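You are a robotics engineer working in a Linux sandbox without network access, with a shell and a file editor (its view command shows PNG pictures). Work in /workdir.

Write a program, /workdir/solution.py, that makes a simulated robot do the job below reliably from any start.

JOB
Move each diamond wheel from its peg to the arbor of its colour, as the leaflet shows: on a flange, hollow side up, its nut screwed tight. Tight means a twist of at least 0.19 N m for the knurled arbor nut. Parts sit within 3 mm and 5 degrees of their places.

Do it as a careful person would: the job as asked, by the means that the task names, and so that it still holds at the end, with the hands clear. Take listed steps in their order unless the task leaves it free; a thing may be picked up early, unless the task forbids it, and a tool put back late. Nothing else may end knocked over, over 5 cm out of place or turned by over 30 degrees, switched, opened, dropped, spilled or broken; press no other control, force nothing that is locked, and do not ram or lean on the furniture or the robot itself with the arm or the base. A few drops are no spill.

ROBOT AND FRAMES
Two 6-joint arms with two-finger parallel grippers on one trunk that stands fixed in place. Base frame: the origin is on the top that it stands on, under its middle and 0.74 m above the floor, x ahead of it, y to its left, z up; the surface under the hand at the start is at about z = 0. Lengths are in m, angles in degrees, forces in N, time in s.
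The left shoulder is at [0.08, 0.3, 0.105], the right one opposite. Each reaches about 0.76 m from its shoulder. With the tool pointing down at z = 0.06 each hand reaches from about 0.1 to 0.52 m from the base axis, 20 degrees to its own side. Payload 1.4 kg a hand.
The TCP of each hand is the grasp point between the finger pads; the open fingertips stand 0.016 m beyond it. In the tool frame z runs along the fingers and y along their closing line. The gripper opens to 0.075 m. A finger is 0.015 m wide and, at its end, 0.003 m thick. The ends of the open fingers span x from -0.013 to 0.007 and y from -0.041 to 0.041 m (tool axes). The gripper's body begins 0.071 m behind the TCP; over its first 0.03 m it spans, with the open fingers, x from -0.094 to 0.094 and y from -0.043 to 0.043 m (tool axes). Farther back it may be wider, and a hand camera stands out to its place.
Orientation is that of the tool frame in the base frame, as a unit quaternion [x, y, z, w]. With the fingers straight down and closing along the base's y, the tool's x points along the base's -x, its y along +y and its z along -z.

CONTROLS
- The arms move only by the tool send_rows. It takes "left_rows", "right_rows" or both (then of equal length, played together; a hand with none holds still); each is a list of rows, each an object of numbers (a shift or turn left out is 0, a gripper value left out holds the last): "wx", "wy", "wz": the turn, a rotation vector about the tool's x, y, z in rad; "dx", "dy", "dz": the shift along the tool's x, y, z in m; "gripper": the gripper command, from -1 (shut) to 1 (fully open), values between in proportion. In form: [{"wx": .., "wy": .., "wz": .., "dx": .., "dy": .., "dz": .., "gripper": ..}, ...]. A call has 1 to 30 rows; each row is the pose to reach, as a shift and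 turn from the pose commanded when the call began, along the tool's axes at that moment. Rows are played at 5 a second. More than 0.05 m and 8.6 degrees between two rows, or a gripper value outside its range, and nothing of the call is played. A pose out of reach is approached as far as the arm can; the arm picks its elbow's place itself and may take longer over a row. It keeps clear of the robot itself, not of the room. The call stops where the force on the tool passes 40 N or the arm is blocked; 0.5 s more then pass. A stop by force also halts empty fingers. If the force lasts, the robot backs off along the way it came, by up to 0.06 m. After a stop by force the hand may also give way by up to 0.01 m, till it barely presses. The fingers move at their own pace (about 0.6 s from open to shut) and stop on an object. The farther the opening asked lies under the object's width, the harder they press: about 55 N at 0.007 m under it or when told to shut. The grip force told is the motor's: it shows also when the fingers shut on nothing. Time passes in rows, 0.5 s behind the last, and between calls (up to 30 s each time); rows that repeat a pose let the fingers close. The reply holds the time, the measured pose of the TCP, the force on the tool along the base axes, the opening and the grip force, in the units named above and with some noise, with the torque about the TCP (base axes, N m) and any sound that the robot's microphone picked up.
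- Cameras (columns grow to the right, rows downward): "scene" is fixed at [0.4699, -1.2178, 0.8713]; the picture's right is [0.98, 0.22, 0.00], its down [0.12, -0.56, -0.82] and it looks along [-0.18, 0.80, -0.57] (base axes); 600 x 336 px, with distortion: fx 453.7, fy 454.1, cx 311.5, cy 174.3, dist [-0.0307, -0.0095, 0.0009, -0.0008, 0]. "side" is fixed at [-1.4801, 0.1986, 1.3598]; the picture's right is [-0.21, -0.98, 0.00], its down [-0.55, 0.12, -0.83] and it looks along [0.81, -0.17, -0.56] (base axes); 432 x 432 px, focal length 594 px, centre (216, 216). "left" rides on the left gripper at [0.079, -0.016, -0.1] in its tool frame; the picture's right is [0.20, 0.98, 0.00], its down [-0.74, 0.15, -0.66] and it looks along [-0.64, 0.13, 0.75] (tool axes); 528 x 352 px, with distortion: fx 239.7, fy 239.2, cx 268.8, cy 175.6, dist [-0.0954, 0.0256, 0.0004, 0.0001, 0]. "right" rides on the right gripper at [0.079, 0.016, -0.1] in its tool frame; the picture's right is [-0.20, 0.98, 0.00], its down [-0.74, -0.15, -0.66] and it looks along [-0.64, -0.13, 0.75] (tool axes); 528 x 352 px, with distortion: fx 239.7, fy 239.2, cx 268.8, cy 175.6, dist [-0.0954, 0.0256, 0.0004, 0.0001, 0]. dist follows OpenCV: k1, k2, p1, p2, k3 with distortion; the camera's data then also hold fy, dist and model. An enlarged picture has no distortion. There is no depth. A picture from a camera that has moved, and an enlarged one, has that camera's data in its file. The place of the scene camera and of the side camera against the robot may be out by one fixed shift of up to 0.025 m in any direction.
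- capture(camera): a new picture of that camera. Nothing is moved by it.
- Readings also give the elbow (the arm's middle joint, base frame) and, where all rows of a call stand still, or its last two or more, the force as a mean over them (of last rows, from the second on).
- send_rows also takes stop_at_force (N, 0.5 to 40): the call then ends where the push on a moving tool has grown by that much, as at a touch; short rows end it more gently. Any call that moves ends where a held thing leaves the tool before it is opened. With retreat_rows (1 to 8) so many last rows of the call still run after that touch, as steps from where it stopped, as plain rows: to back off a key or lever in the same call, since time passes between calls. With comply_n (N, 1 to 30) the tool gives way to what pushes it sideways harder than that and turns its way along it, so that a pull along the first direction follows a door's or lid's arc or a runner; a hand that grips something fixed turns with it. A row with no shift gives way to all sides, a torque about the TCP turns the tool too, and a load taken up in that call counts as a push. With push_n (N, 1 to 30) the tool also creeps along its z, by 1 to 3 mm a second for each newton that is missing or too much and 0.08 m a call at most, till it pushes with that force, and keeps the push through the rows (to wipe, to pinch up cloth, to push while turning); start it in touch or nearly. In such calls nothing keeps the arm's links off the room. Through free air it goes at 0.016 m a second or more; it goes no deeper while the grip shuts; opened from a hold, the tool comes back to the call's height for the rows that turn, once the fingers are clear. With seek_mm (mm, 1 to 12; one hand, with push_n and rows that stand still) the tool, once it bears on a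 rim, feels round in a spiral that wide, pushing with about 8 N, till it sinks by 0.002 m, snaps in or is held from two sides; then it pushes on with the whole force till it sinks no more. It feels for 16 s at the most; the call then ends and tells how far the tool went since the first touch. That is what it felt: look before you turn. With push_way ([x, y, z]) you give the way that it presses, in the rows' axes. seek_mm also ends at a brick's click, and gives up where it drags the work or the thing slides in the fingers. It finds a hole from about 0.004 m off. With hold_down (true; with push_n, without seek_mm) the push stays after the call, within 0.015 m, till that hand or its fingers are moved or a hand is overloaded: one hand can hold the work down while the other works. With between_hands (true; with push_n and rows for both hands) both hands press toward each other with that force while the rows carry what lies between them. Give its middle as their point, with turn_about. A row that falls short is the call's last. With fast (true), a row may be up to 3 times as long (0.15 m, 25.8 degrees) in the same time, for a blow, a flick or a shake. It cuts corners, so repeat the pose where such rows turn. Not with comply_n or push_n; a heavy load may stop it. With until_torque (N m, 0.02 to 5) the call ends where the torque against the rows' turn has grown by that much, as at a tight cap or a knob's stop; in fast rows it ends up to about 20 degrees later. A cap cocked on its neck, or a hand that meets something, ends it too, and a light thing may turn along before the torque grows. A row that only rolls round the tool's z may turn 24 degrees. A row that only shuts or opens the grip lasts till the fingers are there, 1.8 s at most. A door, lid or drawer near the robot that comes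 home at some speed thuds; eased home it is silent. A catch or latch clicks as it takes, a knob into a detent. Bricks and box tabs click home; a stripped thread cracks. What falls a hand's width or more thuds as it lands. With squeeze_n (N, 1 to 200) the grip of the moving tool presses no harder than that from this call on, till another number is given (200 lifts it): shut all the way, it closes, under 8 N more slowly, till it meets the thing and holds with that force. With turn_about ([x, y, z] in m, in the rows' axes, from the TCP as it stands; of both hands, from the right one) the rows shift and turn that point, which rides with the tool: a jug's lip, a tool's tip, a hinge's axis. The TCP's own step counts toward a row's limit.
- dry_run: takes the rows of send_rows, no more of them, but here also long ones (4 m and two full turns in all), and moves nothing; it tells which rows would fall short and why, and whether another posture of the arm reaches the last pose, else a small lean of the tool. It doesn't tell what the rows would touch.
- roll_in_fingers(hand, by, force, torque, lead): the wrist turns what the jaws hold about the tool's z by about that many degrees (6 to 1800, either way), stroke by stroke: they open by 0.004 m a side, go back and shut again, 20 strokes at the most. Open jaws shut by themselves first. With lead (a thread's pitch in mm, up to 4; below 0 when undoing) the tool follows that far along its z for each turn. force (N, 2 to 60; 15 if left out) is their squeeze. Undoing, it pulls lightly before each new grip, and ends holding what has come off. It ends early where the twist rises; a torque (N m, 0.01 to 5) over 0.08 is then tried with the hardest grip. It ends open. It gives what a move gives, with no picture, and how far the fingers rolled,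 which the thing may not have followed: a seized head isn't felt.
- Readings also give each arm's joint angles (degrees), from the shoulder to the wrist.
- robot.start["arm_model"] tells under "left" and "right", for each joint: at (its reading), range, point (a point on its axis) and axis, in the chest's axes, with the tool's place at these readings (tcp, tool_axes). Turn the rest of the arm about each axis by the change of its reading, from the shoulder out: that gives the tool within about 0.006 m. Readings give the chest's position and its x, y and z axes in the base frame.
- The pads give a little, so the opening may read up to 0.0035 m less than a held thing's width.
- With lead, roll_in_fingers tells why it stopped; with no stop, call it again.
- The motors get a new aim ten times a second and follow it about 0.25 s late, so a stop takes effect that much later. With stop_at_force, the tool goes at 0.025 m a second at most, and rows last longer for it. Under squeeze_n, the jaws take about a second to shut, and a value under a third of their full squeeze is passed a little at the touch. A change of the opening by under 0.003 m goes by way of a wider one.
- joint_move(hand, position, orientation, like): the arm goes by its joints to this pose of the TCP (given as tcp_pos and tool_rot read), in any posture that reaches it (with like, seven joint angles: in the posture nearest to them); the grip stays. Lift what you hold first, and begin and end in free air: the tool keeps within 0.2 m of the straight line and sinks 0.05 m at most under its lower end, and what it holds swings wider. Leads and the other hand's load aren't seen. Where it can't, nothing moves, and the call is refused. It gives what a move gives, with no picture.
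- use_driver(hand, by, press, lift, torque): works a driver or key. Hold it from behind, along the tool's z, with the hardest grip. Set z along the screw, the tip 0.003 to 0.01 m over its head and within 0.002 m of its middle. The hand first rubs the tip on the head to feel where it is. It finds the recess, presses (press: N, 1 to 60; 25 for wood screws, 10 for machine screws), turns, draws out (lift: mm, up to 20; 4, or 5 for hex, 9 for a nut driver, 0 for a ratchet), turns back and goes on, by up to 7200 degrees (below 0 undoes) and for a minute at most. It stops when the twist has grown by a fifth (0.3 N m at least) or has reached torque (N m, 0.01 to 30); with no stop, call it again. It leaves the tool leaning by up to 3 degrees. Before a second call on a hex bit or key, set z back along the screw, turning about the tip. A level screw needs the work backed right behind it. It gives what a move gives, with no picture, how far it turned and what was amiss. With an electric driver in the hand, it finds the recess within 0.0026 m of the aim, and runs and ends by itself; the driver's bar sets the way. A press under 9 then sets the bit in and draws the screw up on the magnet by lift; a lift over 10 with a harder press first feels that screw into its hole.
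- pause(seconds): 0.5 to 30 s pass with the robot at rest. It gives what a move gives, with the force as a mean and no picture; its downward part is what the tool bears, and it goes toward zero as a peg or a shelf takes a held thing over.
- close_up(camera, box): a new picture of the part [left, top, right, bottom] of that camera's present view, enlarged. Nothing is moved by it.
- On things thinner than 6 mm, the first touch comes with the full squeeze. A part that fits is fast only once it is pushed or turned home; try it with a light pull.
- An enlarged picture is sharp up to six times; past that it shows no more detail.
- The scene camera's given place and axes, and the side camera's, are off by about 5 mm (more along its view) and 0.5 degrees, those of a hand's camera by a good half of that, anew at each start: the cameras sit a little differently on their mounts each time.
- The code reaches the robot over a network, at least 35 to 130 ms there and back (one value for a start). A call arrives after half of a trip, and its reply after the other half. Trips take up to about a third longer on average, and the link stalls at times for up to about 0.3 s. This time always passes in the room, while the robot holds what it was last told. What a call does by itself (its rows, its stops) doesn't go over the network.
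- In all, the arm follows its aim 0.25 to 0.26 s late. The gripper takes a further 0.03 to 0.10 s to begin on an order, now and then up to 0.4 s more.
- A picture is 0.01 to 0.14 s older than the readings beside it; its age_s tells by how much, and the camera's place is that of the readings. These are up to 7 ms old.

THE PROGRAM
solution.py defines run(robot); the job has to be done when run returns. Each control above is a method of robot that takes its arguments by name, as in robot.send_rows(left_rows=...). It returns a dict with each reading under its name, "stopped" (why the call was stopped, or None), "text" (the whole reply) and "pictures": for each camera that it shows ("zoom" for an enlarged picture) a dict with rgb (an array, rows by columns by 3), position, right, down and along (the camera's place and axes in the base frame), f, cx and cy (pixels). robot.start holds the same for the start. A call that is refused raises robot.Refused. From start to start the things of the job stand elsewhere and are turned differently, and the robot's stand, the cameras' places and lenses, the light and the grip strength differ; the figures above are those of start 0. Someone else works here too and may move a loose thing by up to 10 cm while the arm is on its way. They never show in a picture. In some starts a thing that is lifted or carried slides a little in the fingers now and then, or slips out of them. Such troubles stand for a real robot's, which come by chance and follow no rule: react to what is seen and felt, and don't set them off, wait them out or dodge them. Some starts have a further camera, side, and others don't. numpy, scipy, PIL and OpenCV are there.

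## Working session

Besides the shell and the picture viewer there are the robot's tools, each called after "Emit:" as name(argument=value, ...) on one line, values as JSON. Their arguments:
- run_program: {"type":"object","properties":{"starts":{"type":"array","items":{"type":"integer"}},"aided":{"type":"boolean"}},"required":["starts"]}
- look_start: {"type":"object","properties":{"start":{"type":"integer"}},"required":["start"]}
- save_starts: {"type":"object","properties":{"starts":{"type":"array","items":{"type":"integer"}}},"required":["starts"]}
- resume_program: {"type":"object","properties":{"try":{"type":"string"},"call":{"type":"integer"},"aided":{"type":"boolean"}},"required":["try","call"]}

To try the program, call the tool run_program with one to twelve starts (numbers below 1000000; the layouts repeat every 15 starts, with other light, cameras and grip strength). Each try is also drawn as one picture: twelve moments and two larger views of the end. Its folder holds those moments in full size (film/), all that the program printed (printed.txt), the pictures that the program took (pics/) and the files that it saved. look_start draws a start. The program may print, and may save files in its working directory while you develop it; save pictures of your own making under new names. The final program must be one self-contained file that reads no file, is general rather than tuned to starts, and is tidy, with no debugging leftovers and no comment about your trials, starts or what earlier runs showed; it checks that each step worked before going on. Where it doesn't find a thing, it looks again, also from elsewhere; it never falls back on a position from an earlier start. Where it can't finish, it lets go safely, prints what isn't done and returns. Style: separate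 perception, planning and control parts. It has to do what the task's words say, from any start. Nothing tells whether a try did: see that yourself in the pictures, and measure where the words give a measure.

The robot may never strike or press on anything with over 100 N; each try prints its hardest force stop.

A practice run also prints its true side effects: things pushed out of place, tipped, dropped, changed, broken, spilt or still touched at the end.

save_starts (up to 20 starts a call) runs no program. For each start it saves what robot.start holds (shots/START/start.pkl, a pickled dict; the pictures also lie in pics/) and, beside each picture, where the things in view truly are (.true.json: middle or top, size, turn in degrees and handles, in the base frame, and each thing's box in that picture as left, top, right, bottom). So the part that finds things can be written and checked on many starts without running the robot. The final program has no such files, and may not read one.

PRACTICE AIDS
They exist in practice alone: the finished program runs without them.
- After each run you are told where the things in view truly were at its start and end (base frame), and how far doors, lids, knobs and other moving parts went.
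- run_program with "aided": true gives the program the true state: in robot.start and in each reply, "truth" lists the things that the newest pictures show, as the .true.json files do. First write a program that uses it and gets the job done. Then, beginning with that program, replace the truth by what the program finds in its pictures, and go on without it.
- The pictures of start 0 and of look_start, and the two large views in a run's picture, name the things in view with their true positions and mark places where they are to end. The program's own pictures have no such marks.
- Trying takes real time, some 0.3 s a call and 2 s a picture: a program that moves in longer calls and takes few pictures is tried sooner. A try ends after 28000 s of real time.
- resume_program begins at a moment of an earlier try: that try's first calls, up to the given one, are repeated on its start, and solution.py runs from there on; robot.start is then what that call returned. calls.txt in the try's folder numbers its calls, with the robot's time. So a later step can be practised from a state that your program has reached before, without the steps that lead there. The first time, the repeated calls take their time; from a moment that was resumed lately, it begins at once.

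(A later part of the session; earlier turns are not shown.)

View /tmp/a.png

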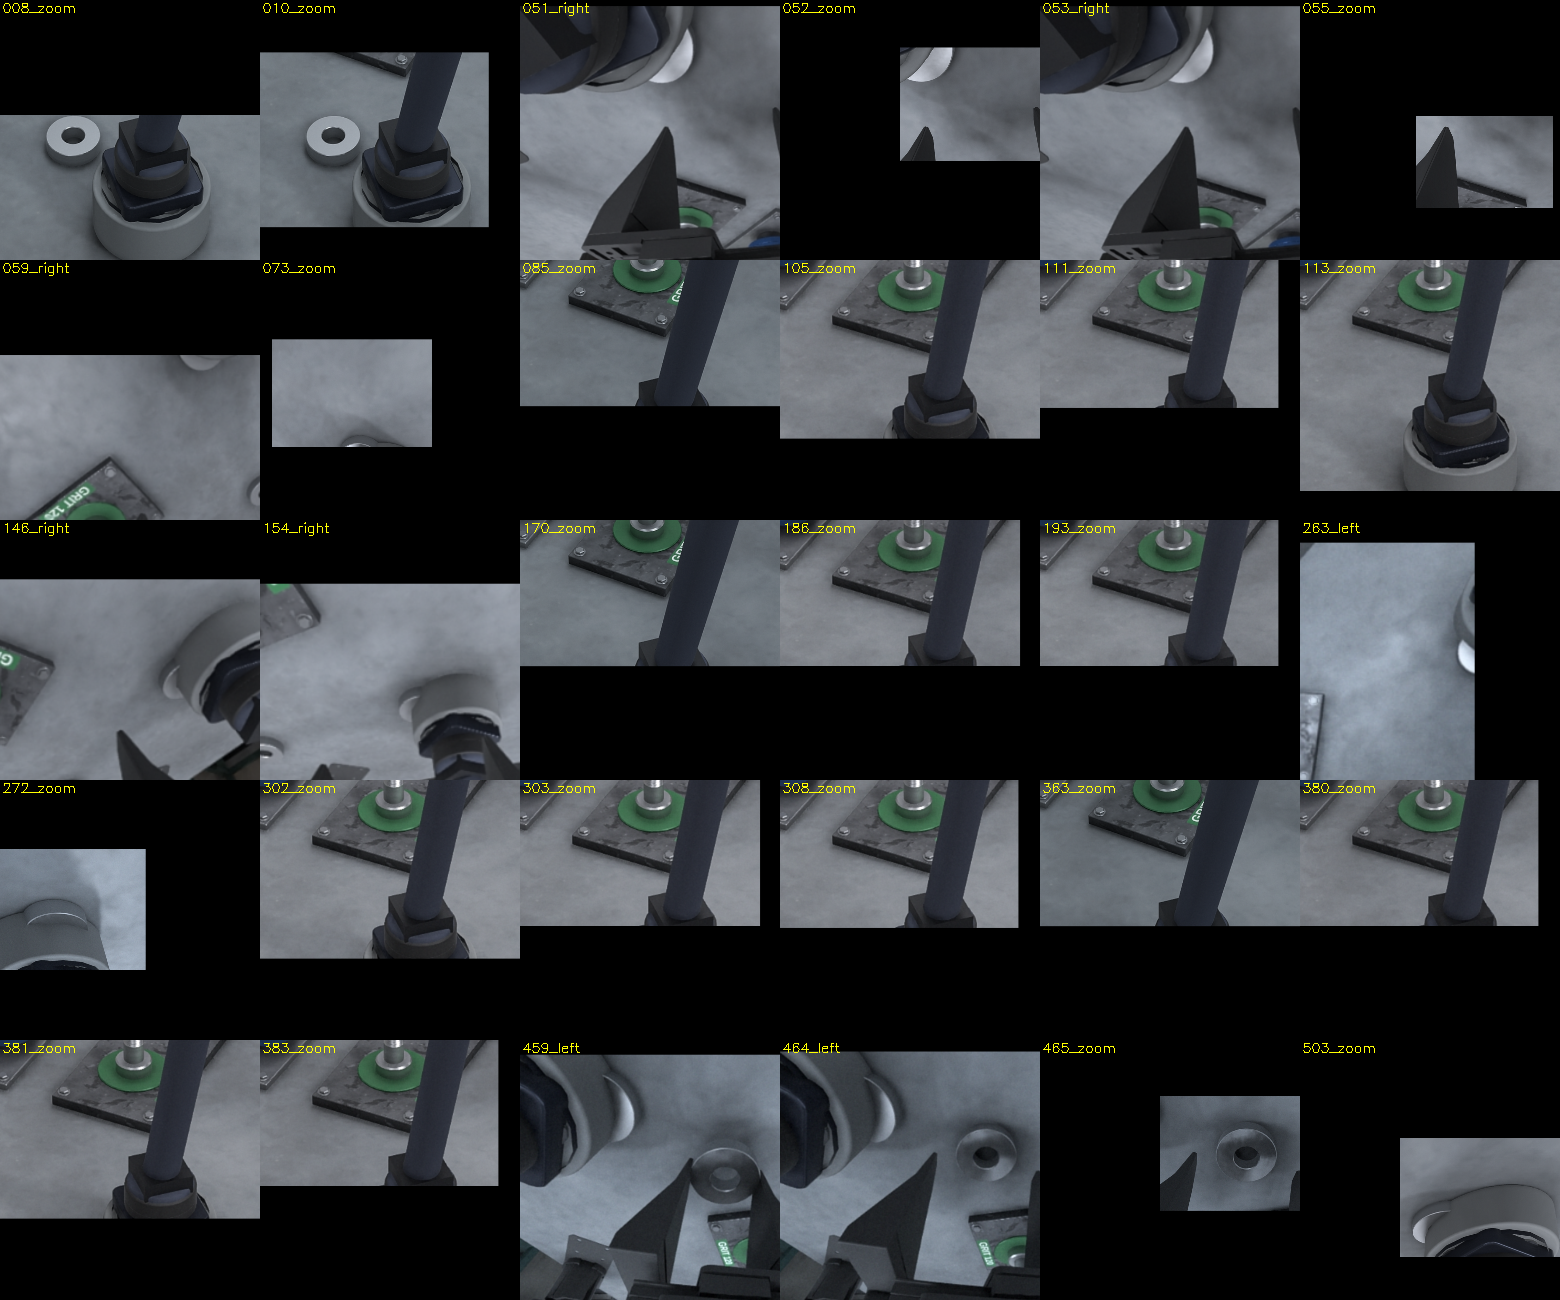

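```bash
cd /workdir && cat src/50_room.py src/60_grips.py
```

```text
# ------------------------------------------------------------------ planning: the room

# Boxes (middle, half size): the arbor plate, the feed rack, and the neighbouring workplace with its clamp disc.
CLAMP_DISC = np.array((0.44, 0.03, 0))
BLOCKS = np.array([[(0, 0, 0), (0.2, 0.055, 0.012)], [(0, PEG_ROW, 0), (0.2, 0.04, 0.008)],
                   [CLAMP_DISC, (0.056, 0.056, 0.01)], [CLAMP_DISC, (0.02, 0.02, 0.027)],
                   [(0.9, 0.1, 0), (0.4, 0.17, 0.095)], [(0.9, 0.36, 0), (0.39, 0.14, 0.28)]])
# Rods (end, end, radius) in the robot's left half: the pole on its base, and an arm's foot and column.
TRUNK = [((0, 0, 0), (0, 0, 0.022), 0.05), ((0.018, 0, 0.06), (-0.2, 0, 0.6), 0.02),
         ((0.06, 0.227, 0.028), (0.06, 0.373, 0.028), 0.044), ((0.06, 0.3, 0.08), (0.06, 0.3, 0.11), 0.058)]


def rod_distance(points, a, b, radius):
    along = np.clip((points - a) @ (b - a) / ((b - a) @ (b - a)), 0, 1)
    return length(points - a - along[..., None] * (b - a)) - radius


def trunk_distance(points):
    """How far points of the robot's frame are from its trunk."""
    mirrored = np.where((False, True, False), abs(points), points)
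    return np.min([rod_distance(mirrored, np.array(a), np.array(b), radius) for a, b, radius in TRUNK], 0)


class Room:
    """What is known of the fixtures, the parts and all else that is in the way."""

    def __init__(self, stand):
        self.stand = stand           # the pose of the robot's base frame
        self.arbors = [Body("arbor", ARBOR, shift(i * PITCH)) for i in (-1, 0, 1)]
        self.pegs = [Body("peg", PEG, shift(i * PITCH, PEG_ROW)) for i in (-1, 0, 1)]
        self.fixtures = self.arbors + self.pegs + [Body("plate", PLATES, shift())]
        self.leaflet = Body("leaflet", LEAFLET, shift(y=0.33))
        self.parts, self.missing = [], []
        self.missed = []             # where parts were looked for in vain: kind and middle
        self.cameras = {}            # the fixed ones: pose and covariance

    def bodies(self):
        return self.fixtures + self.parts

    def marks(self):
        """The things whose places are sure enough to find a camera by."""
        return self.fixtures + [part for part in self.parts if part.seat and part.kind != "nut"]

    def all_of(self, kind):
        return [part for part in self.parts if part.kind == kind]

    def on(self, arbor, kind):
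        return next((part for part in self.all_of(kind) if part.seat is arbor), None)

    def post_in(self, part):
        """The arbor or peg that goes through a part's bore."""
        return next((post for post in self.arbors + self.pegs if length((part.at - post.at)[:2]) < 5 * MM), None)

    def place(self, part, frame):
        """Note where a part was seen, and whether it sits there as it should."""
        part.pose, part.held, part.seat = frame, False, None
        if part in self.missing:
            self.missing.remove(part)
            self.parts.append(part)
        post, level = self.post_in(part), lean(frame) < 4 * DEG
        above = part.at[2] - (PEG_SEAT if post in self.pegs else SEATS[part.kind])
        if post and level and -2.5 * MM < above < (8 if part.kind == "nut" else 2.5) * MM:
            if post in self.pegs or (part.colour in (None, post.colour) and not self.on(post, part.kind)):
                part.seat = post
        part.cov = (THREADED if part.kind == "nut" else SEATED) if part.seat else LOOSE if level else ASKEW

    def lose(self, part):
        part.held, part.seat = False, None
        self.parts.remove(part)
        self.missing.append(part)
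        self.missed.append((part.kind, part.middle))

    def seats_near(self, part):
        """Poses of a missing part on the free arbors and pegs near where it was last."""
        height = THREAD_TOP if part.kind == "nut" else SEATS[part.kind]
        seats = [shift(z=height) @ arbor.pose for arbor in self.arbors if not self.on(arbor, part.kind)]
        seats += [shift(z=PEG_SEAT) @ peg.pose for peg in self.pegs if not self.on(peg, "wheel")]
        return [seat for seat in seats if part.pose is not None and length((seat[:3, 3] - part.at)[:2]) < 0.1]

    def distance(self, points, ignore=()):
        """How far points are from the nearest thing that stands on the bench."""
        best = WALL_Y - points[..., 1]
        for middle, half in BLOCKS:
            best = np.minimum(best, corner_distance(abs(points - middle) - half))
        if self.leaflet not in ignore:
            inside = local(self.leaflet.pose, points)
            beyond = np.concatenate([abs(inside) - LEAFLET_SIZE, local(LEAFLET_FACE, inside)[..., 2:]], -1)
            best = np.minimum(best, beyond.max(-1) - 3 * MM)
        low = points[..., 2] < 0.15
        nearest, points = best[low], points[low]
        for body in self.arbors + self.pegs + self.parts:
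            near = (abs(points[:, :2] - body.at[:2]) < 0.1).all(1)
            if near.any() and not body.held and body not in ignore:
                nearest[near] = np.minimum(nearest[near], body.shape.distance(local(body.pose, points[near])))
        best[low] = nearest
        return best

    def space(self, points, ignore=()):
        """How far points are from the nearest thing, the robot's trunk included."""
        return np.minimum(self.distance(points, ignore), trunk_distance(local(self.stand, points)))

    def in_trunk(self, points):
        """Which points are surely inside the trunk, whose rods are stouter than it is."""
        return trunk_distance(local(self.stand, points)) < -12 * MM

    def settle(self, part, frames, eye):
        """Poses of a part, each slid along its line of sight to the lowest place where it can rest."""
        frames = np.array(frames)
        skins = part.shape.skin @ np.swapaxes(frames[:, :3, :3], 1, 2) + frames[:, None, :3, 3]
        rays = eye - skins.mean(1)
        lifts = np.r_[0:14, 14:72:4][:, None] * MM
        slides = (lifts - skins[..., 2].min(1))[..., None] * rays / rays[:, 2:]
        overlap = np.maximum(-self.distance(skins + slides[:, :, None], [part, self.leaflet]), 0).max(-1)
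        core = (skins.mean(1) + slides)[:, :, None] + circle(5) * 0.7 * part.shape.radius
        hidden = self.covered(core.reshape(-1, 3), eye, [part]).reshape(core.shape[:3]).sum(-1) > 3
        frames[:, :3, 3] += slides[np.argmin(overlap + 0.1 * lifts + 10 * MM * hidden, 0), range(len(frames))]
        return frames

    def footing(self, part, middle, eye):
        """Where an upright part stands, on the bench, the plate or the rack, if its middle shows at a point."""
        half, ray = part.shape.height / 2, (middle - eye) / (eye[2] - middle[2])
        feet = [eye + ray * (eye[2] - half - z) - UP * half for z in (*BLOCKS[:2, 1, 2], 0)]
        return next((foot for foot, (at, size) in zip(feet, BLOCKS[:2]) if (abs(foot - at) < size)[:2].all()), feet[-1])

    def covered(self, points, eye, ignore=()):
        """Which points a fixture or a part hides from the eye."""
        return np.any([body.shape.hides(local(body.pose, points), local(body.pose, eye), 3 * MM)
                       for body in self.bodies() if body not in ignore], 0)

    def in_sight(self, points, eye, ignore=()):
        """Which points no known thing hides from the eye."""
        steps = np.linspace(0.02, 0.6, 20)[:, None, None]
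        rays = points + np.minimum(steps, length(eye - points)[:, None]) * unit(eye - points)
        free = (self.distance(rays, self.bodies()) > 0) & ~self.in_trunk(rays)
        return free.all(0) & ~self.covered(points, eye, ignore)

    def could_show(self, part, middles, eye):
        """At which points a missing part could show: on the free bench or, once it has been seen, on things."""
        tops = middles + UP * part.shape.height / 2
        if part.pose is None:
            free = (self.distance(tops, self.fixtures) > 2 * MM) & self.in_sight(tops, eye, self.fixtures)
        else:
            free = self.in_sight(tops, eye, self.bodies())
        for body in self.arbors + self.pegs + self.parts:
            axis = carry(body.pose, np.linspace(0, UP * body.shape.height, 5))
            aside = length(np.cross(axis[:, None] - eye, unit(middles - eye)))
            free &= aside[2] > 0.025 if str(body) == str(part) else aside.min(0) > 8 * MM
        return free

# --------------------------------------------------------------------- planning: grips

Grip = namedtuple("Grip", "hold width opening tilt")     # hold: the part's pose in the tool's frame
Reach = namedtuple("Reach", "cost grip place opening way joints")    # way: back from the place, per unit of height
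Goal = namedtuple("Goal", "pose rise arbor")
Transfer = namedtuple("Transfer", "cost arm pick goal")
MOUNTING_TILT = 31 * DEG
RESTING_LEANS = 0, np.pi / 2, np.pi  # upright, on its side, upside down
PICK_RISE = 32 * MM
HOVER = 15 * MM                      # of a held part over a stud


def touches_of(part, tilt):
    """Where fingers at a tilt in degrees meet a part: its spot, the tool's spot, width and opening, in millimetres."""
    if part.kind == "nut":
        return [((0, 0, 35 if abs(tilt) < 110 else 30), (0, 0, 4), 38, 62)]
    if part.kind == "flange" and abs(tilt) <= 55:
        return [((0, 0, 3 + 6.2 * abs(np.sin(tilt * DEG)) + 4.8 * np.cos(tilt * DEG)), (0, 0, 10.5), 50, 75)]
    if part.kind == "wheel" and -20 <= tilt <= 50:                   # astride its wall
        rim = np.interp(tilt, (-20, 0, 25, 50), (6, 0.5, 1.5, 4.5))
        return [((0, side * 34, 28), (-2, 0, rim), 8, 24) for side in (1, -1)]
    if part.kind == "wheel" and tilt <= -135:                        # from its back, one fingertip in the bore
        return [((0, side * 22, 0), (0, 0, 9), 27, 41) for side in (1, -1)]
    return []


def grips_of(part):
    """The ways to hold a part: across it, the least tilted first, and from face to face.

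    A tilt above zero brings the camera's side of the hand down.
    """
    across = [Grip(hinge(1, (180 + tilt) * DEG, np.array(pad) * MM) @ shift(*-np.array(spot) * MM),
                   width * MM, opening * MM, tilt * DEG)
              for tilt in sorted(range(-180, 180, 5), key=abs) for spot, pad, width, opening in touches_of(part, tilt)]
    radius, height = part.shape.radius, part.shape.height
    return across + [Grip(hinge(0, np.pi / 2, (0, height / 2, radius - 3 * MM)), height, height + 0.022, np.pi / 2)]


def reaches(mover, grip, place, rise, ignore=(), spare=2 * MM):
    """The ways for the hand to come to a part at a place, best first.

    It comes straight down or, where the part leans far over, along its fingers.
    The part is round, so that any turn of it about its own axis will do.
    """
    places = place @ hinge(2, np.arange(0, 360, 7.5) * DEG)
    tools = places @ inverse(grip.hold)
    downward = (tools[:, 2, 2] < -0.55) & (abs(tools[:, 2, 1]) < 0.45)
    if not downward.any():
        return []
    places, tools = places[downward], tools[downward]
    ways = np.where(lean(place) > 35 * DEG, tools[:, :3, 2] / tools[:, 2:3, 2], UP)
    joints = mover.model.joints_for(pose(at=np.linspace(0, rise * ways, 3, axis=1)) @ tools[:, None])
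    slack = joint_room(np.array([joints, joints + mover.model.zeros])).min((0, 2))
    usable = np.flatnonzero(slack > 2.5 * DEG)
    usable = usable[~mover.hooked(joints[usable, -1], mover.hand_balls(grip.opening))]
    found = {}
    for share in (0.4, 0.65, 1):
        if not len(usable):
            break
        opening = grip.width + share * (grip.opening - grip.width)
        room = mover.clearance(joints[usable], mover.hand_balls(opening), ignore, 8 * MM).min(1)
        for i, free in zip(usable, room):
            cost = (3 * (1 + tools[i, 2, 2]) + 4 * abs(tools[i, 2, 1]) + 0.1 * joints[i, 0, 5] ** 2
                    + max(0, 1 - slack[i] / (8 * DEG)) + 2 * max(0, 1 - free / (10 * MM)) + (1 - share) ** 2 * 2)
            if free > spare and cost < found.get(i, (np.inf,))[0]:
                found[i] = Reach(cost, grip, places[i], opening, ways[i], joints[i, -1])
        usable = usable[room > spare]
    return sorted(found.values(), key=lambda reach: reach.cost)


def best_picks(mover, part, place, new_lean, most_tilt):
    """The best few ways to take a part, each with another grip, so that the tool can give it a new lean."""
    picks = []
    for grip in grips_of(part):
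        tilt = abs(abs(grip.tilt) - new_lean)
        later = 0.5 * tilt + 3 * (1 - np.cos(tilt))
        least = later + 3 * (1 - np.cos(abs(grip.tilt) - lean(place)))
        if tilt <= most_tilt and all(least < pick.cost + 0.5 for pick in picks):
            ways = reaches(mover, grip, place, PICK_RISE, [part])
            picks += [way._replace(cost=way.cost + later) for way in ways[:1]]
    return sorted(picks, key=lambda pick: pick.cost)[:6]


def arbor_goal(part, arbor):
    """Where a part is let go on an arbor, and from how far above it comes."""
    height = THREAD_TOP if part.kind == "nut" else SEATS[part.kind]
    return Goal(shift(z=height) @ arbor.pose, STUD_TOP + HOVER - height, arbor)


def plan_direct(arm, part, place, goal):
    """The best way for an arm to bring a part from a place to an arbor, or None."""
    options = [Transfer(pick.cost + put.cost, arm, pick, goal)
               for pick in best_picks(arm.mover, part, place, 0, MOUNTING_TILT)
               for put in reaches(arm.mover, pick.grip, goal.pose, goal.rise, [part])[:1]]
    return min(options, key=lambda option: option.cost, default=None)


def free_spots(room, part, arms):
    """Free places on the bench that are handy for all those arms, the handiest first."""
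    spots = level_grid((-0.42, -0.24), (0.34, 0.26), 0, 0.02).reshape(-1, 3)
    free = np.min([room.space(spots + UP * z, [part]) for z in (5 * MM, 35 * MM)], 0) - part.shape.radius
    cost = sum((length(spots - arm.model.foot[:3, 3]) - 0.3) ** 2 for arm in arms)
    cost += 0.03 * length(spots - part.at) - 0.3 * np.minimum(free, 0.06)
    chosen = []
    for i in np.argsort(cost):
        if free[i] > 0.025 and len(chosen) < 12 and all(length(spots[i] - spot) > 0.06 for spot in chosen):
            chosen.append(spots[i])
    return chosen


def stops(mover, part, grip, spots, new_lean):
    """How a grip can leave a part at some spots of the bench, leaning by that much: cost, goal and resting place.

    One that was upside down is let go just short of its side, and tips over by itself.
    """
    def lying(spot, heading, angle):
        turn = hinge(2, heading * DEG) @ hinge(0, angle) @ shift(z=-part.shape.height / 2)
        return shift(*spot - UP * carry(turn, part.shape.skin)[:, 2].min()) @ turn

    on_side = np.sin(new_lean) > 0.1
    short = 10 * DEG * (on_side and abs(grip.tilt) > 110 * DEG)
    for spot, heading in itertools.product(spots, range(0, 360, 30 if on_side else 360)):
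        goal = Goal(lying(spot, heading, new_lean + short), PICK_RISE, None)
        for way in reaches(mover, grip, goal.pose, goal.rise, [part])[:1]:
            yield way.cost, goal, lying(spot, heading, new_lean)


def plan_stopover(room, arms, part, place, goal, new_lean):
    """A move of a part from a place to one on the bench from which it can go on to a goal, or None."""
    def onward(stop):
        if new_lean:
            return plan_stopover(room, arms[:1], part, stop, goal, new_lean - np.pi / 2)
        return plan_direct(arms[0], part, stop, goal)

    picks = [(pick.cost + 1.5 * rank, arm, pick) for rank, arm in enumerate(arms)
             for pick in best_picks(arm.mover, part, place, new_lean, 56 * DEG)]
    for cost, arm, pick in sorted(picks, key=lambda option: option[0]):
        options, spots = [], free_spots(room, part, {arm, arms[0]})
        for put_cost, stop, resting in stops(arm.mover, part, pick.grip, spots, new_lean):
            later = onward(resting)
            if later:
                options.append(Transfer(cost + put_cost + later.cost, arm, pick, stop))
            if len(options) > 5 * np.sin(new_lean):                  # on its side, the heading matters
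                break
        if options:
            return min(options, key=lambda option: option.cost)
    return None


def plan_drag(room, arms, part):
    """A pull of a flange, with the shut fingers on its top, out of a corner where no grip gets at it; or None."""
    if part.kind != "flange" or lean(part.pose) > 10 * DEG:
        return None
    outs = circle(24)
    out = outs[np.argmax(sum(room.space(part.middle + far * outs, [part]) for far in (0.02, 0.04, 0.06)))]
    spot = shift(*part.at + 21 * MM * out + UP * FLANGE.height)
    options = []
    for arm, tilt in itertools.product(arms, np.arange(-45, 51, 5) * DEG):
        touch = Grip(hinge(1, np.pi + tilt, (5 * MM * np.sign(tilt), 0, 16.5 * MM)), 0, 0, tilt)
        for way in reaches(arm.mover, touch, spot, PICK_RISE, [part])[:1]:
            pick = way._replace(place=part.pose, grip=touch._replace(hold=touch.hold @ inverse(way.place) @ part.pose))
            options.append(Transfer(way.cost, arm, pick, Goal(shift(*0.035 * out) @ part.pose, PICK_RISE, None)))
    return min(options, key=lambda option: option.cost, default=None)


def plan_transfer(room, arms, part, arbor):
    """The next move of a part on its way to an arbor, or None. The first arm is the one that works at the arbors.

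    The part goes straight there, or else to a handier place, turned as far upright as it can be.
    """
    goal = arbor_goal(part, arbor)
    transfer = plan_direct(arms[0], part, part.pose, goal)
    for new_lean in RESTING_LEANS:
        if not transfer and new_lean < lean(part.pose) + 50 * DEG:
            transfer = plan_stopover(room, arms, part, part.pose, goal, new_lean)
    return transfer or plan_direct(arms[1], part, part.pose, goal) or plan_drag(room, arms, part)


def plan_put_down(room, arm):
    """A free place on the bench for the held part: upright, if the grip allows it."""
    part, hold = arm.load
    for new_lean in RESTING_LEANS:
        for _, stop, _ in stops(arm.mover, part, arm.grip._replace(hold=hold), free_spots(room, part, [arm]), new_lean):
            return stop
    arm.mover.shunned.clear()
    raise Setback(f"there is no place to put the {part} down")


def plan_stroke(mover, nut, arbor):
    """A grip on a seated nut, and its turns from the start of the longest stroke to its end."""
    best = []
    for grip in grips_of(nut)[:7]:
        ways = reaches(mover, grip, shift(z=SEATS["nut"]) @ arbor.pose, 8 * MM, [nut])
        ways.sort(key=lambda way: way.joints[5])
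        breaks = [i for i in range(1, len(ways)) if ways[i].joints[5] - ways[i - 1].joints[5] > 12 * DEG]
        for first, last in zip([0] + breaks, breaks + [len(ways)]):
            best = max(best, ways[first:last], key=len)
        if len(best) >= 20:
            break
    spare = max(0, len(best) - 27) // 2
    return best[spare:len(best) - spare]
```

```bash
cd /workdir && cat src/35_search.py src/45_eyes.py
```

```text
# ----------------------------------------------------------------- perception: search

Shot = namedtuple("Shot", "views camera cov")


def camera_pose(picture):
    axes = np.array([picture["right"], picture["down"], picture["along"]], float).T
    return pose(Rotation.from_matrix(axes).as_rotvec(), picture["position"])


def level_grid(low, high, z, step):
    x, y = np.meshgrid(np.arange(low[0], high[0], step), np.arange(low[1], high[1], step))
    return np.dstack([x, y, np.full(x.shape, z)])


def peaks_of(score, least, apart, most):
    """Rows and columns of the highest local maxima."""
    score = score.astype(np.float32)
    cells = np.argwhere((score > least) & (score >= cv2.dilate(score, np.ones((apart, apart), np.uint8))))
    return [tuple(cell) for cell in cells[np.argsort(-score[tuple(cells.T)])][:most]]


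def find_plate(views, cameras):
    """The plate's rough pose in the robot's frame, from the pattern of six patches of paint."""
    step, low = 5 * MM, np.array([-0.5, -0.95])
    sites = np.array([(i * PITCH, y, 0) for y in (0, PEG_ROW) for i in (-1, 0, 1)])
    turned = sites @ np.swapaxes(hinge(2, np.arange(0, 360, 1.5) * DEG)[:, :3, :3], 1, 2)
    maps, guesses = [], []
    for view, camera in zip(views, cameras):
        levels = []
        for z in (15 * MM, 38 * MM):
            grid = level_grid(low, (1.0, 0.95), z, step)
            seen = local(camera, grid)
            paint = sample(view.painted(), view.project(seen)) * view.shows(seen)[..., None]
            levels.append(cv2.GaussianBlur(paint.astype(np.float32), (0, 0), 4.5))
        maps.append(levels)
        for cell in peaks_of(levels[0].max(2), 0.12, 15, 12):
            guesses.extend(grid[cell] + turned - turned[:, k:k + 1] for k in range(6))
    if not guesses:
        return None
    guesses = np.vstack(guesses)[..., :2]
    origin, back = guesses[:, 1], unit(guesses[:, 4] - guesses[:, 1])
    score = np.zeros(len(guesses))
    for row in range(2):
        paint = sum(np.sqrt(sample(levels[row], (guesses[:, 3 * row:3 * row + 3] - low) / step)) for levels in maps)
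        score += np.max([paint[:, range(3), order].sum(1) for order in itertools.permutations(range(3))], 0)
    score *= ((origin * back).sum(1) > -PEG_ROW / 2) & (length(origin) < 0.8)
    best = np.argmax(score)
    return hinge(2, np.arctan2(-back[best, 0], back[best, 1]), (*origin[best], 0)) if score[best] > 1.2 else None


def paint_samples(body):
    """Points where a body's paint shows (+1) and where it does not (-1)."""
    if body.kind == "arbor":
        rings = [(22, 15, 1), (31, 15, 1), (42, 12, -1), (5, 67, -0.5)]
    else:
        rings = [(20, 8, 1), (30, 18, 1), (38, 5, 1), (38, 21, 1), (34, 28, -1), (44, 28, -0.5)]
    points = np.vstack([(circle(16) * radius + UP * z) * MM for radius, z, _ in rings])
    return carry(body.pose, points), np.repeat([sign for *_, sign in rings], 16)


def align_by_paint(view, camera, cov, bodies):
    """The likely camera pose under which the painted things cover their paint best."""
    painted = [body for body in bodies if body.colour is not None and not body.held]
    points, signs = (np.concatenate(a) for a in zip(*map(paint_samples, painted)))
    colours = np.concatenate([np.full(len(paint_samples(body)[1]), body.colour) for body in painted])
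    for body in bodies:
        seen = ~body.shape.hides(local(body.pose, points), local(body.pose, camera[:3, 3]))
        points, signs, colours = points[seen], signs[seen], colours[seen]
    paint, root = view.painted(), np.linalg.cholesky(cov)
    random, mean, scatter = np.random.default_rng(0), np.zeros(6), np.eye(6) * 1.5
    for blur in np.geomspace(5, 0.7, 12):
        tries = random.multivariate_normal(mean, scatter, 400)
        cameras = nudge(camera, tries @ root.T)
        pixels = view.project((points - cameras[:, None, :3, 3]) @ cameras[:, :3, :3])
        values = sample(cv2.GaussianBlur(paint, (0, 0), blur), pixels)[:, np.arange(len(points)), colours]
        best = tries[np.argsort(0.3 * (tries ** 2).sum(1) - values @ signs)[:40]]
        mean, scatter = best.mean(0), 1.4 * np.cov(best.T)
    return nudge(camera, root @ mean)


def colour_order(shots, y, z):
    """The colours along a row of three painted rings."""
    votes = np.zeros((3, 3))
    for shot, i in itertools.product(shots, range(3)):
        seen = local(shot.camera, circle(24) * 0.025 + ((i - 1) * PITCH, y, z))
        view = shot.views[0]
        votes[i] += view.shows(seen) @ sample(view.painted(), view.project(seen))
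    return max(itertools.permutations(range(3)), key=lambda order: votes[range(3), order].sum())


def find_leaflet(shots, near, span):
    """The leaflet's pose, within a span (x, y, turn) of another, from the bright margin round its page."""
    steps = np.array((4 * MM, 4 * MM, DEG))
    places = np.array(list(itertools.product(*(range(-n, n + 1) for n in (span / steps).astype(int)))))
    frames = near @ hinge(2, places[:, 2] * DEG, places * steps * (1, 1, 0))
    rows, score = LEAFLET.edges(None)[::2], -0.2 * np.sqrt(length(places))
    for shot in shots:
        view, relative = shot.views[0], inverse(shot.camera) @ frames
        grey = np.log(view.channels[..., GREY] + 5)
        sides = [(rows[:, :3] + s * rows[:, 6:9]) @ np.swapaxes(relative[:, :3, :3], 1, 2) + relative[:, None, :3, 3]
                 for s in (-4 * MM, 4 * MM)]
        inner, outer = (sample(grey, view.project(side)) for side in sides)
        score += (np.clip(inner - outer, -0.1, 0.25) * view.shows(sides[1], 8) * (inner > np.median(grey))).sum(1)
    return frames[np.argmax(score)] if score.max() > 2 else None


def ring_response(grey, radius):
    """How well the edges round each cell line up with a circle of that radius in cells."""
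    slope = cv2.Sobel(grey, cv2.CV_32F, 1, 0) + 1j * cv2.Sobel(grey, cv2.CV_32F, 0, 1)
    field = slope ** 2 / (abs(slope) ** 2 + 14.0 ** 2)
    y, x = np.mgrid[-int(radius) - 3:int(radius) + 4, -int(radius) - 3:int(radius) + 4]
    ring = np.exp(-(np.hypot(x, y) - radius) ** 2)
    kernel = ring * np.exp(2j * np.arctan2(y, x)) / ring.sum()
    return sum(cv2.filter2D(part(field).astype(np.float32), -1, part(kernel)) for part in (np.real, np.imag))


def likely_spots(shot, part):
    """Points on the bench where the middle of such a part may be showing, likeliest first."""
    step, view, eye = 2 * MM, shot.views[-1], shot.camera[:3, 3]
    height = part.shape.height if part.kind == "flange" else part.shape.height / 2
    grid = level_grid(BENCH_LOW, BENCH_HIGH, height, step)
    seen = local(shot.camera, grid)
    behind = (eye + (grid - eye) * eye[2] / (eye[2] - height))[..., :2]
    shown = view.shows(seen, 2) & (length(seen) < 2.8 * eye[2]) & ((behind > BENCH_LOW) & (behind < BENCH_HIGH)).all(-1)
    grey = sample(view.channels[..., GREY].copy(), np.clip(view.project(seen), 0, view.size - 1))

    def mean(values, cells):
        total, count = (cv2.blur(np.float32(a), (cells, cells)) for a in (values * shown, shown))
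        return total / (count + 0.02)

    if part.kind == "flange":
        score = 0.55 * ring_response(grey, 24.7 * MM / step) + 0.45 * ring_response(grey, 11 * MM / step)
    elif part.kind == "nut":
        dark = np.clip(1 - mean(grey, 15) / (mean(grey, 61) + 1), 0, 1)
        score = dark - mean(sample(view.painted(), view.project(seen)).max(2), 15) / 2
    else:
        score = mean(sample(view.painted(), view.project(seen))[..., part.colour], 33)
    whole = cv2.blur(np.float32(shown), (31, 31)) > 0.93
    return [grid[cell] + UP * (part.shape.height / 2 - height) for cell in peaks_of(score * whole, 0.2, 17, 30)]


# The tilts in degrees, other than upright, at which a fallen part comes to rest: on the level, and against a thing.
LYING = {"flange": (90,), "wheel": (90, 180), "nut": (90, 180)}
LEANING = {"flange": (12, 28, 60), "wheel": (8, 19, 32, 48, 70, 110, 132, 150, 165), "nut": (20, 72, 106, 160)}


def resting_turns(tilts):
    return [hinge(2, heading) @ hinge(0, tilt * DEG) for tilt in tilts
            for heading in np.linspace(0, 2 * np.pi, 1 + int(19 * np.sin(tilt * DEG) ** 0.6), endpoint=False)]


def edge_rises(shot, rows, slides, half):
    """How clearly each edge shows (-1 to 1, zero out of view) when shifted by each of some slides."""
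    view, across = shot.views[-1], half * edge_normals(shot.camera[:3, 3], rows)
    sides = [local(shot.camera, rows[:, :3] + slides + side * across) for side in (-1, 1)]
    inner, outer = (sample(view.channels, view.project(side))[:, range(len(rows)), rows[:, 9].astype(int)]
                    for side in sides)
    rise = np.where(rows[:, 10] == EITHER, abs(inner - outer), (inner - outer) * rows[:, 10])
    return np.tanh(rise / 15) * view.shows(sides[0]) * view.shows(sides[1])


def side_weights(shot, rows):
    """Weights for edge rows, adding up to one, under which each side of a thing counts alike."""
    across = edge_normals(shot.camera[:3, 3], rows) @ shot.camera[:3, :2]
    sides = np.round(np.arctan2(*across.T) / (45 * DEG)).astype(int) % 8
    weights = 1 / (np.bincount(sides)[sides] + 4)
    return weights / weights.sum()


def outline_rows(part, frame, eye):
    """The edge rows that part a thing from what is behind it. A nut is dark, but for its underside."""
    rows, _ = visible_edges(eye, [part], [frame], [0])
    behind = rows[:, :3] + 1.5 * MM * edge_normals(eye, rows) + 0.1 * unit(rows[:, :3] - eye)
    rows = rows[~part.shape.hides(local(frame, behind), local(frame, eye))]
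    if part.kind == "nut" and local(frame, eye)[2] > 0:
        rows[:, 10] = LESS
    return rows


def outline_share(shot, part, frame, others):
    """How much of a part's outline shows, each side counting alike; a third may be hidden."""
    eye = shot.camera[:3, 3]
    rows = outline_rows(part, frame, eye)
    normals = edge_normals(eye, rows)
    rises = edge_rises(shot, rows, np.linspace(-MM, MM, 3)[:, None, None] * normals, 1.3 * MM).max(0)
    weights = side_weights(shot, rows)
    shown = shot.views[-1].shows(local(shot.camera, rows[:, :3]))
    for body in others:
        shown &= ~body.shape.hides(local(body.pose, rows[:, :3]), local(body.pose, eye))
    return max(weights @ (rises * shown), 0) / max(weights @ shown, 2 / 3)


def brightness(shot, points):
    """How bright the brighter of some points show, against the picture as a whole."""
    view = shot.views[-1]
    grey = sample(view.channels, view.project(local(shot.camera, points)))[:, GREY]
    return np.percentile(grey, 80) / (np.median(view.channels[..., GREY]) + 1)


def slide_match(shot, part, frames, span):
    """Slide each pose over the level to where the part's edges show most; best first."""
    slides = level_grid((-span, -span), (span + MM, span + MM), 0, 2.5 * MM).reshape(-1, 1, 3)
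    eye, found = shot.camera[:3, 3], []
    for frame in frames:
        rows = outline_rows(part, frame, eye) if part.kind == "nut" else visible_edges(eye, [part], [frame], [0])[0]
        score = edge_rises(shot, rows, slides, 1.8 * MM) @ side_weights(shot, rows)
        found.append((score.max(), shift(*slides[score.argmax(), 0]) @ frame))
    return [frame for _, frame in sorted(found, key=lambda match: -match[0])]

# ---------------------------------------------------------------- perception: looking

Match = namedtuple("Match", "likeness pose")
MET, SURE, PLAIN = 0.48, 0.63, 0.77  # likeness: enough for an expected thing, for a new one, and beyond doubt
LOOSE = spread((0.3 * DEG, 0.3 * DEG, 0), (8 * MM, 8 * MM, 0.3 * MM))
SEATED = spread((0.3 * DEG, 0.3 * DEG, 0), (0.8 * MM, 0.8 * MM, 0.3 * MM))
THREADED = spread((DEG, DEG, 0), (0.5 * MM, 0.5 * MM, 3 * MM))
ASKEW = spread(8 * DEG, 5 * MM)


def is_seen(fit, body, least=0.42):
    return fit.count[body] >= 20 and fit.support[body] >= least


def zoom_box(view, points):
    """A part of a view, of the same proportions, that holds points of the camera's frame."""
    pixels = np.clip(view.project(points), 0, view.size)
    low, high = pixels.min(0), pixels.max(0)
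    size = view.size * np.clip(((high - low) / view.size).max(), 1 / 5, 0.7)
    corner = np.clip((low + high - size) / 2, 0, view.size - size)
    return np.r_[corner, corner + size].astype(int).tolist()


def ball_round(centre, radius):
    return centre + radius * np.vstack([np.roll(circle(8), k, 1) for k in range(3)])


def well_shown(camera, points):
    """Which points a hand's camera sees steeply enough, and clear of its gripper."""
    seen = local(camera, points)
    x, y, z = seen.T
    return (abs(x) < 0.9 * z) & (y > -0.6 * z) & (y < -0.1 * z) & (length(seen) < 2.2 * camera[2, 3])


class Eyes:
    """Takes pictures, and keeps the room and the arms' calibrations true to them."""

    def __init__(self, robot, room, arms):
        self.robot, self.room, self.arms = robot, room, arms

    def enlarge(self, name, shot, points):
        """The shot with an enlargement round some points of the room."""
        whole = shot.views[0]
        box = zoom_box(whole, local(shot.camera, points))
        view = View(self.robot.close_up(camera=name, box=box)["pictures"]["zoom"], whole.balance)
        for blocker in whole.blockers:
            view.block(blocker)
        return shot._replace(views=[whole, view])

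    def capture(self, name, camera, cov):
        view = View(self.robot.capture(camera=name)["pictures"][name])
        for arm in self.arms:
            centres, radii = arm.balls()
            for centre, radius in list(zip(centres, radii))[:6 if arm.name == name else None]:
                view.block(local(camera, ball_round(centre, radius)))
        return Shot([view], camera, cov)

    def look(self, arm, focus=None):
        """A shot from a hand, with its camera set right by the fixtures and seated parts in it."""
        shot = self.capture(arm.name, *arm.model.expect(arm.reading, arm.sense))
        for hull in gripper_hulls(arm.opening):
            shot.views[0].block(local(arm.model.lens(), hull))
        if focus is not None:
            shot = self.enlarge(arm.name, shot, focus)
        arm.model.latest = np.eye(4)
        arm.track_load()
        bodies, marks = self.room.bodies(), self.room.marks()
        doubt = np.sqrt(np.trace(shot.cov[3:, 3:]) + 0.2 ** 2 * np.trace(shot.cov[:3, :3]))
        camera, unsure = shot.camera, doubt > 5 * MM
        if unsure and not arm.load:
            camera = align_by_paint(shot.views[0], camera, shot.cov, bodies)
        for reach in (np.clip(3 * doubt, 3 * MM, 7 * MM), 10 * MM):
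            fit = fit_scene(shot.views, camera, 4 * shot.cov, bodies, reach, marks)
            seen = [body for body in marks if is_seen(fit, body)]
            if sum(body.colour is not None for body in seen) > unsure:
                fit = fit_scene(shot.views, fit.camera, 4 * shot.cov, bodies, 1.5 * MM, seen)
                arm.model.learn(arm.reading, arm.sense, fit.evidence)
                arm.track_load()
                return Shot(shot.views, fit.camera, fit.camera_cov)
        return shot

    def study_fingers(self, arm):
        """Learn from the fingertips' outlines how the camera sits on the gripper."""
        whole = View(self.robot.capture(camera=arm.name)["pictures"][arm.name])
        shot = Shot([whole], *arm.model.expect(None, None))
        shot = self.enlarge(arm.name, shot, ball_round(0 * UP, arm.opening / 2 + 0.02))
        fingers = Body("fingers", finger_shape(arm.opening), shift())
        fit = fit_scene(shot.views, shot.camera, shot.cov + spread(0, MM), [fingers], 6 * MM)
        if is_seen(fit, fingers, 0.65):
            arm.model.learn(None, None, fit.evidence)
        return is_seen(fit, fingers, 0.65)

    def best_fit(self, shot, part, guesses, cov, reach=4 * MM):
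        """The likeness (0 to 1) and pose of the best fit of one part, from guesses at its pose."""
        trial = Body(part.kind, part.shape, None, part.colour, cov)
        trial.held = part.held
        others = [body for body in self.room.bodies() if body is not part]
        best = Match(0, part.pose)
        for trial.pose in guesses:
            fit = fit_scene(shot.views, shot.camera, spread(0, 0), others + [trial], reach, [trial])
            support = fit.support[trial] * min(fit.count[trial] / 40, 1)
            likeness = np.sqrt(support * outline_share(shot, part, fit.poses[trial], others))
            if likeness > best.likeness + 0.03:
                best = Match(likeness, fit.poses[trial])
            if likeness > PLAIN:
                break
        return best

    def measure(self, arm, part):
        """Look closely at a part where it is believed to lie. Tells whether it is there."""
        shot = self.look(arm, ball_round(part.middle, part.shape.radius + 0.022))
        sway = np.sqrt(np.diag(shot.cov[3:, 3:] + 0.15 ** 2 * shot.cov[:3, :3]))
        guesses = [part.pose] + slide_match(shot, part, [part.pose], 20 * MM)
        match = self.best_fit(shot, part, guesses, part.cov + spread(0, sway))
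        if match.likeness < (MET if part.seat else PLAIN):
            fresh = self.identify(shot, part, part.middle)
            match = fresh if fresh.likeness > max(SURE, match.likeness + 0.08) else match
        if match.likeness >= MET:
            self.room.place(part, match.pose)
        else:
            self.room.lose(part)
        self.review(shot, part)
        return match.likeness >= MET

    def review(self, shot, measured=None):
        """Miss the loose parts that a hand's camera should show plainly, and does not."""
        shot, eye = shot._replace(views=shot.views[:1]), shot.camera[:3, 3]
        for part in [part for part in self.room.parts if not (part.seat or part.held or part is measured)]:
            rim = part.middle + circle(8) * 0.025
            if well_shown(shot.camera, rim).all() and self.room.in_sight(rim, eye, [part]).all():
                guesses = [part.pose] + slide_match(shot, part, [part.pose], 10 * MM)
                if self.best_fit(shot, part, guesses, part.cov).likeness < 0.8 * MET:
                    self.room.lose(part)

    def measure_load(self, arm, focus=()):
        """See how the held part sits in the fingers. Tells whether it was seen."""
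        part, hold = arm.load
        arm.track_load()
        shot = self.look(arm, np.vstack([ball_round(part.middle, part.shape.radius + 0.012), *focus]))
        tool = shot.camera @ inverse(arm.model.lens())
        axes = np.kron(np.eye(2), tool[:3, :3])
        cov = axes @ spread(np.array((1.5, 3, 1.5)) * DEG, np.array((5, 1.5, 5)) * MM) @ axes.T
        match = self.best_fit(shot, part, [tool @ hold], cov, 5 * MM)
        if match.likeness < PLAIN:
            slips = [hinge(1, turn * DEG, (x * MM, 0, z * MM)) for turn in (0, 15, -15)
                     for x, z in ((0, 6), (7, 2), (-7, 2), (0, -4), (0, 12))]
            slipped = self.best_fit(shot, part, [tool @ slip @ hold for slip in slips], cov, 5 * MM)
            match = slipped if slipped.likeness > match.likeness + 0.12 else match
        if match.likeness >= MET:
            part.pose, arm.load = match.pose, (part, inverse(tool) @ match.pose)
        return match.likeness >= MET

    def identify(self, shot, part, spot):
        """The match of a part that shows at a spot: upright on the bench or, once it has been handled, anyhow."""
        frames = slide_match(shot, part, [shift(*self.room.footing(part, spot, shot.camera[:3, 3]))], 30 * MM)
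        best = self.best_fit(shot, part, frames, spread(0, (5 * MM, 5 * MM, 0)))
        for tilts, leeway in ((LYING[part.kind], 0.5), ((0, *LEANING[part.kind]), 8)):
            if best.likeness < PLAIN and part.pose is not None:
                fallen = self.fallen_match(shot, part, spot, tilts, np.array((leeway, leeway, 8)) * DEG)
                best = fallen if fallen.likeness > best.likeness + 0.07 else best
        return best

    def fallen_match(self, shot, part, spot, tilts, leeway):
        """The match of a part that rests at a spot with one of some tilts, give or take a leeway of its turn."""
        eye, middle = shot.camera[:3, 3], shift(z=-part.shape.height / 2)
        frames = self.room.settle(part, [shift(*spot) @ turn @ middle for turn in resting_turns(tilts)], eye)
        frames = slide_match(shot, part, frames, 20 * MM)[:5]
        cov, along = spread(leeway, 5 * MM), np.r_[0, 0, 0, unit(spot - eye)] * 4.9 * MM
        for _ in range(2):
            match = self.best_fit(shot, part, self.room.settle(part, frames, eye), cov - np.outer(along, along))
            frames = [match.pose]
        over = inverse(middle) @ hinge(0, np.pi) @ middle
        for turn in (shift(), over)[:(match.likeness > MET) * (1 if part.kind == "flange" else 2)]:
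            frames = nudge(match.pose @ turn, np.outer((0, 2, -2, 4, -4), along))    # its size tells its distance
            sized = self.best_fit(shot, part, frames, cov + 2 * np.outer(along, along))
            sunk = carry(sized.pose, part.shape.skin)[:, 2].min() < -8 * MM
            match = sized if sized.likeness > match.likeness + 0.05 * (sized.likeness < PLAIN) and not sunk else match
        if part.kind == "flange" and unit(local(match.pose, eye))[2] < 0.45:         # edge on, it is like any corner
            if match.likeness < PLAIN or self.room.distance(carry(match.pose, FLANGE.skin), [part]).min() < 0.02:
                return Match(0, match.pose)
        return match

    def overlook(self, name):
        """Look for the missing parts in enlarged quarters of a fixed camera's view of the bench."""
        room = self.room
        shot = self.capture(name, *room.cameras[name])
        for xs, ys in itertools.product(((-0.5, 0), (-0.05, 0.45)), ((-0.3, 0.05), (0, 0.38))):
            if room.missing:
                shot = self.enlarge(name, shot, list(itertools.product(xs, ys, (0, 0.05))))
                fit = fit_scene(shot.views, shot.camera, 4 * shot.cov, room.bodies(), 4 * MM, room.marks())
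                self.search(name, shot._replace(camera=fit.camera))

    def search(self, name, shot):
        """Look for the missing parts in a shot: on the arbors and pegs, then wherever one may show."""
        room, spots, eye = self.room, {}, shot.camera[:3, 3]
        if name != "side" and any(part.pose is not None for part in room.missing):
            leaflet = find_leaflet([shot], room.leaflet.pose, (0.03, 0.04, 12 * DEG))
            room.leaflet.pose = room.leaflet.pose if leaflet is None else leaflet
        for part in list(room.missing):
            match = self.find_seated(shot, part)
            if str(part) not in spots:
                likely = np.reshape(likely_spots(shot, part), (-1, 3))
                spots[str(part)] = list(likely[room.could_show(part, likely, eye)][:4])
            while match.likeness < SURE and spots[str(part)]:
                spot = spots[str(part)].pop(0)
                if room.could_show(part, spot[None], eye)[0]:
                    match = self.examine(name, shot, part, spot)
            if match.likeness >= SURE:
                room.place(part, match.pose)

    def find_seated(self, shot, part):
        """The match of a missing part on an arbor or peg: square on it or, failing that, cocked."""
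        seats = self.room.seats_near(part)
        square = self.best_fit(shot, part, seats, THREADED if part.kind == "nut" else SEATED)
        if square.likeness > PLAIN:
            return square
        cocked = [nudge(seat, np.r_[axis * 12 * DEG, 3 * MM * UP]) for seat in seats for axis in circle(6)
                  if length((seat[:3, 3] - part.at)[:2]) < 0.02]
        askew = self.best_fit(shot, part, cocked, spread(5 * DEG, 2 * MM))
        return askew if askew.likeness > square.likeness + 0.08 else square

    def examine(self, name, shot, part, spot):
        """The match at a spot, less where the part could not be or has been missed before."""
        shot = self.enlarge(name, shot, ball_round(spot, part.shape.radius + 0.025))
        likeness, frame = self.identify(shot, part, spot)
        if likeness < MET:
            return Match(0, frame)
        middle, eye = carry(frame, UP * part.shape.height / 2), shot.camera[:3, 3]
        likeness *= not self.room.in_trunk(middle)
        likeness *= self.room.distance(carry(frame, part.shape.skin), [self.room.leaflet]).min() > -6 * MM
        if part.kind == "nut":
            likeness *= 1.3 - 0.55 * brightness(shot, middle + 0.75 * (carry(frame, part.shape.skin) - middle))
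        if part.kind == "wheel" and length(np.cross(CLAMP_DISC - eye, unit(middle - eye))) < 0.04:
            likeness -= PLAIN - SURE                                 # the disc is much like a wheel
        misses = sum(kind == part.kind and length(middle - place) < 0.015 for kind, place in self.room.missed)
        return Match(likeness - 0.04 * np.clip(misses - 1, 0, 3), frame)
```

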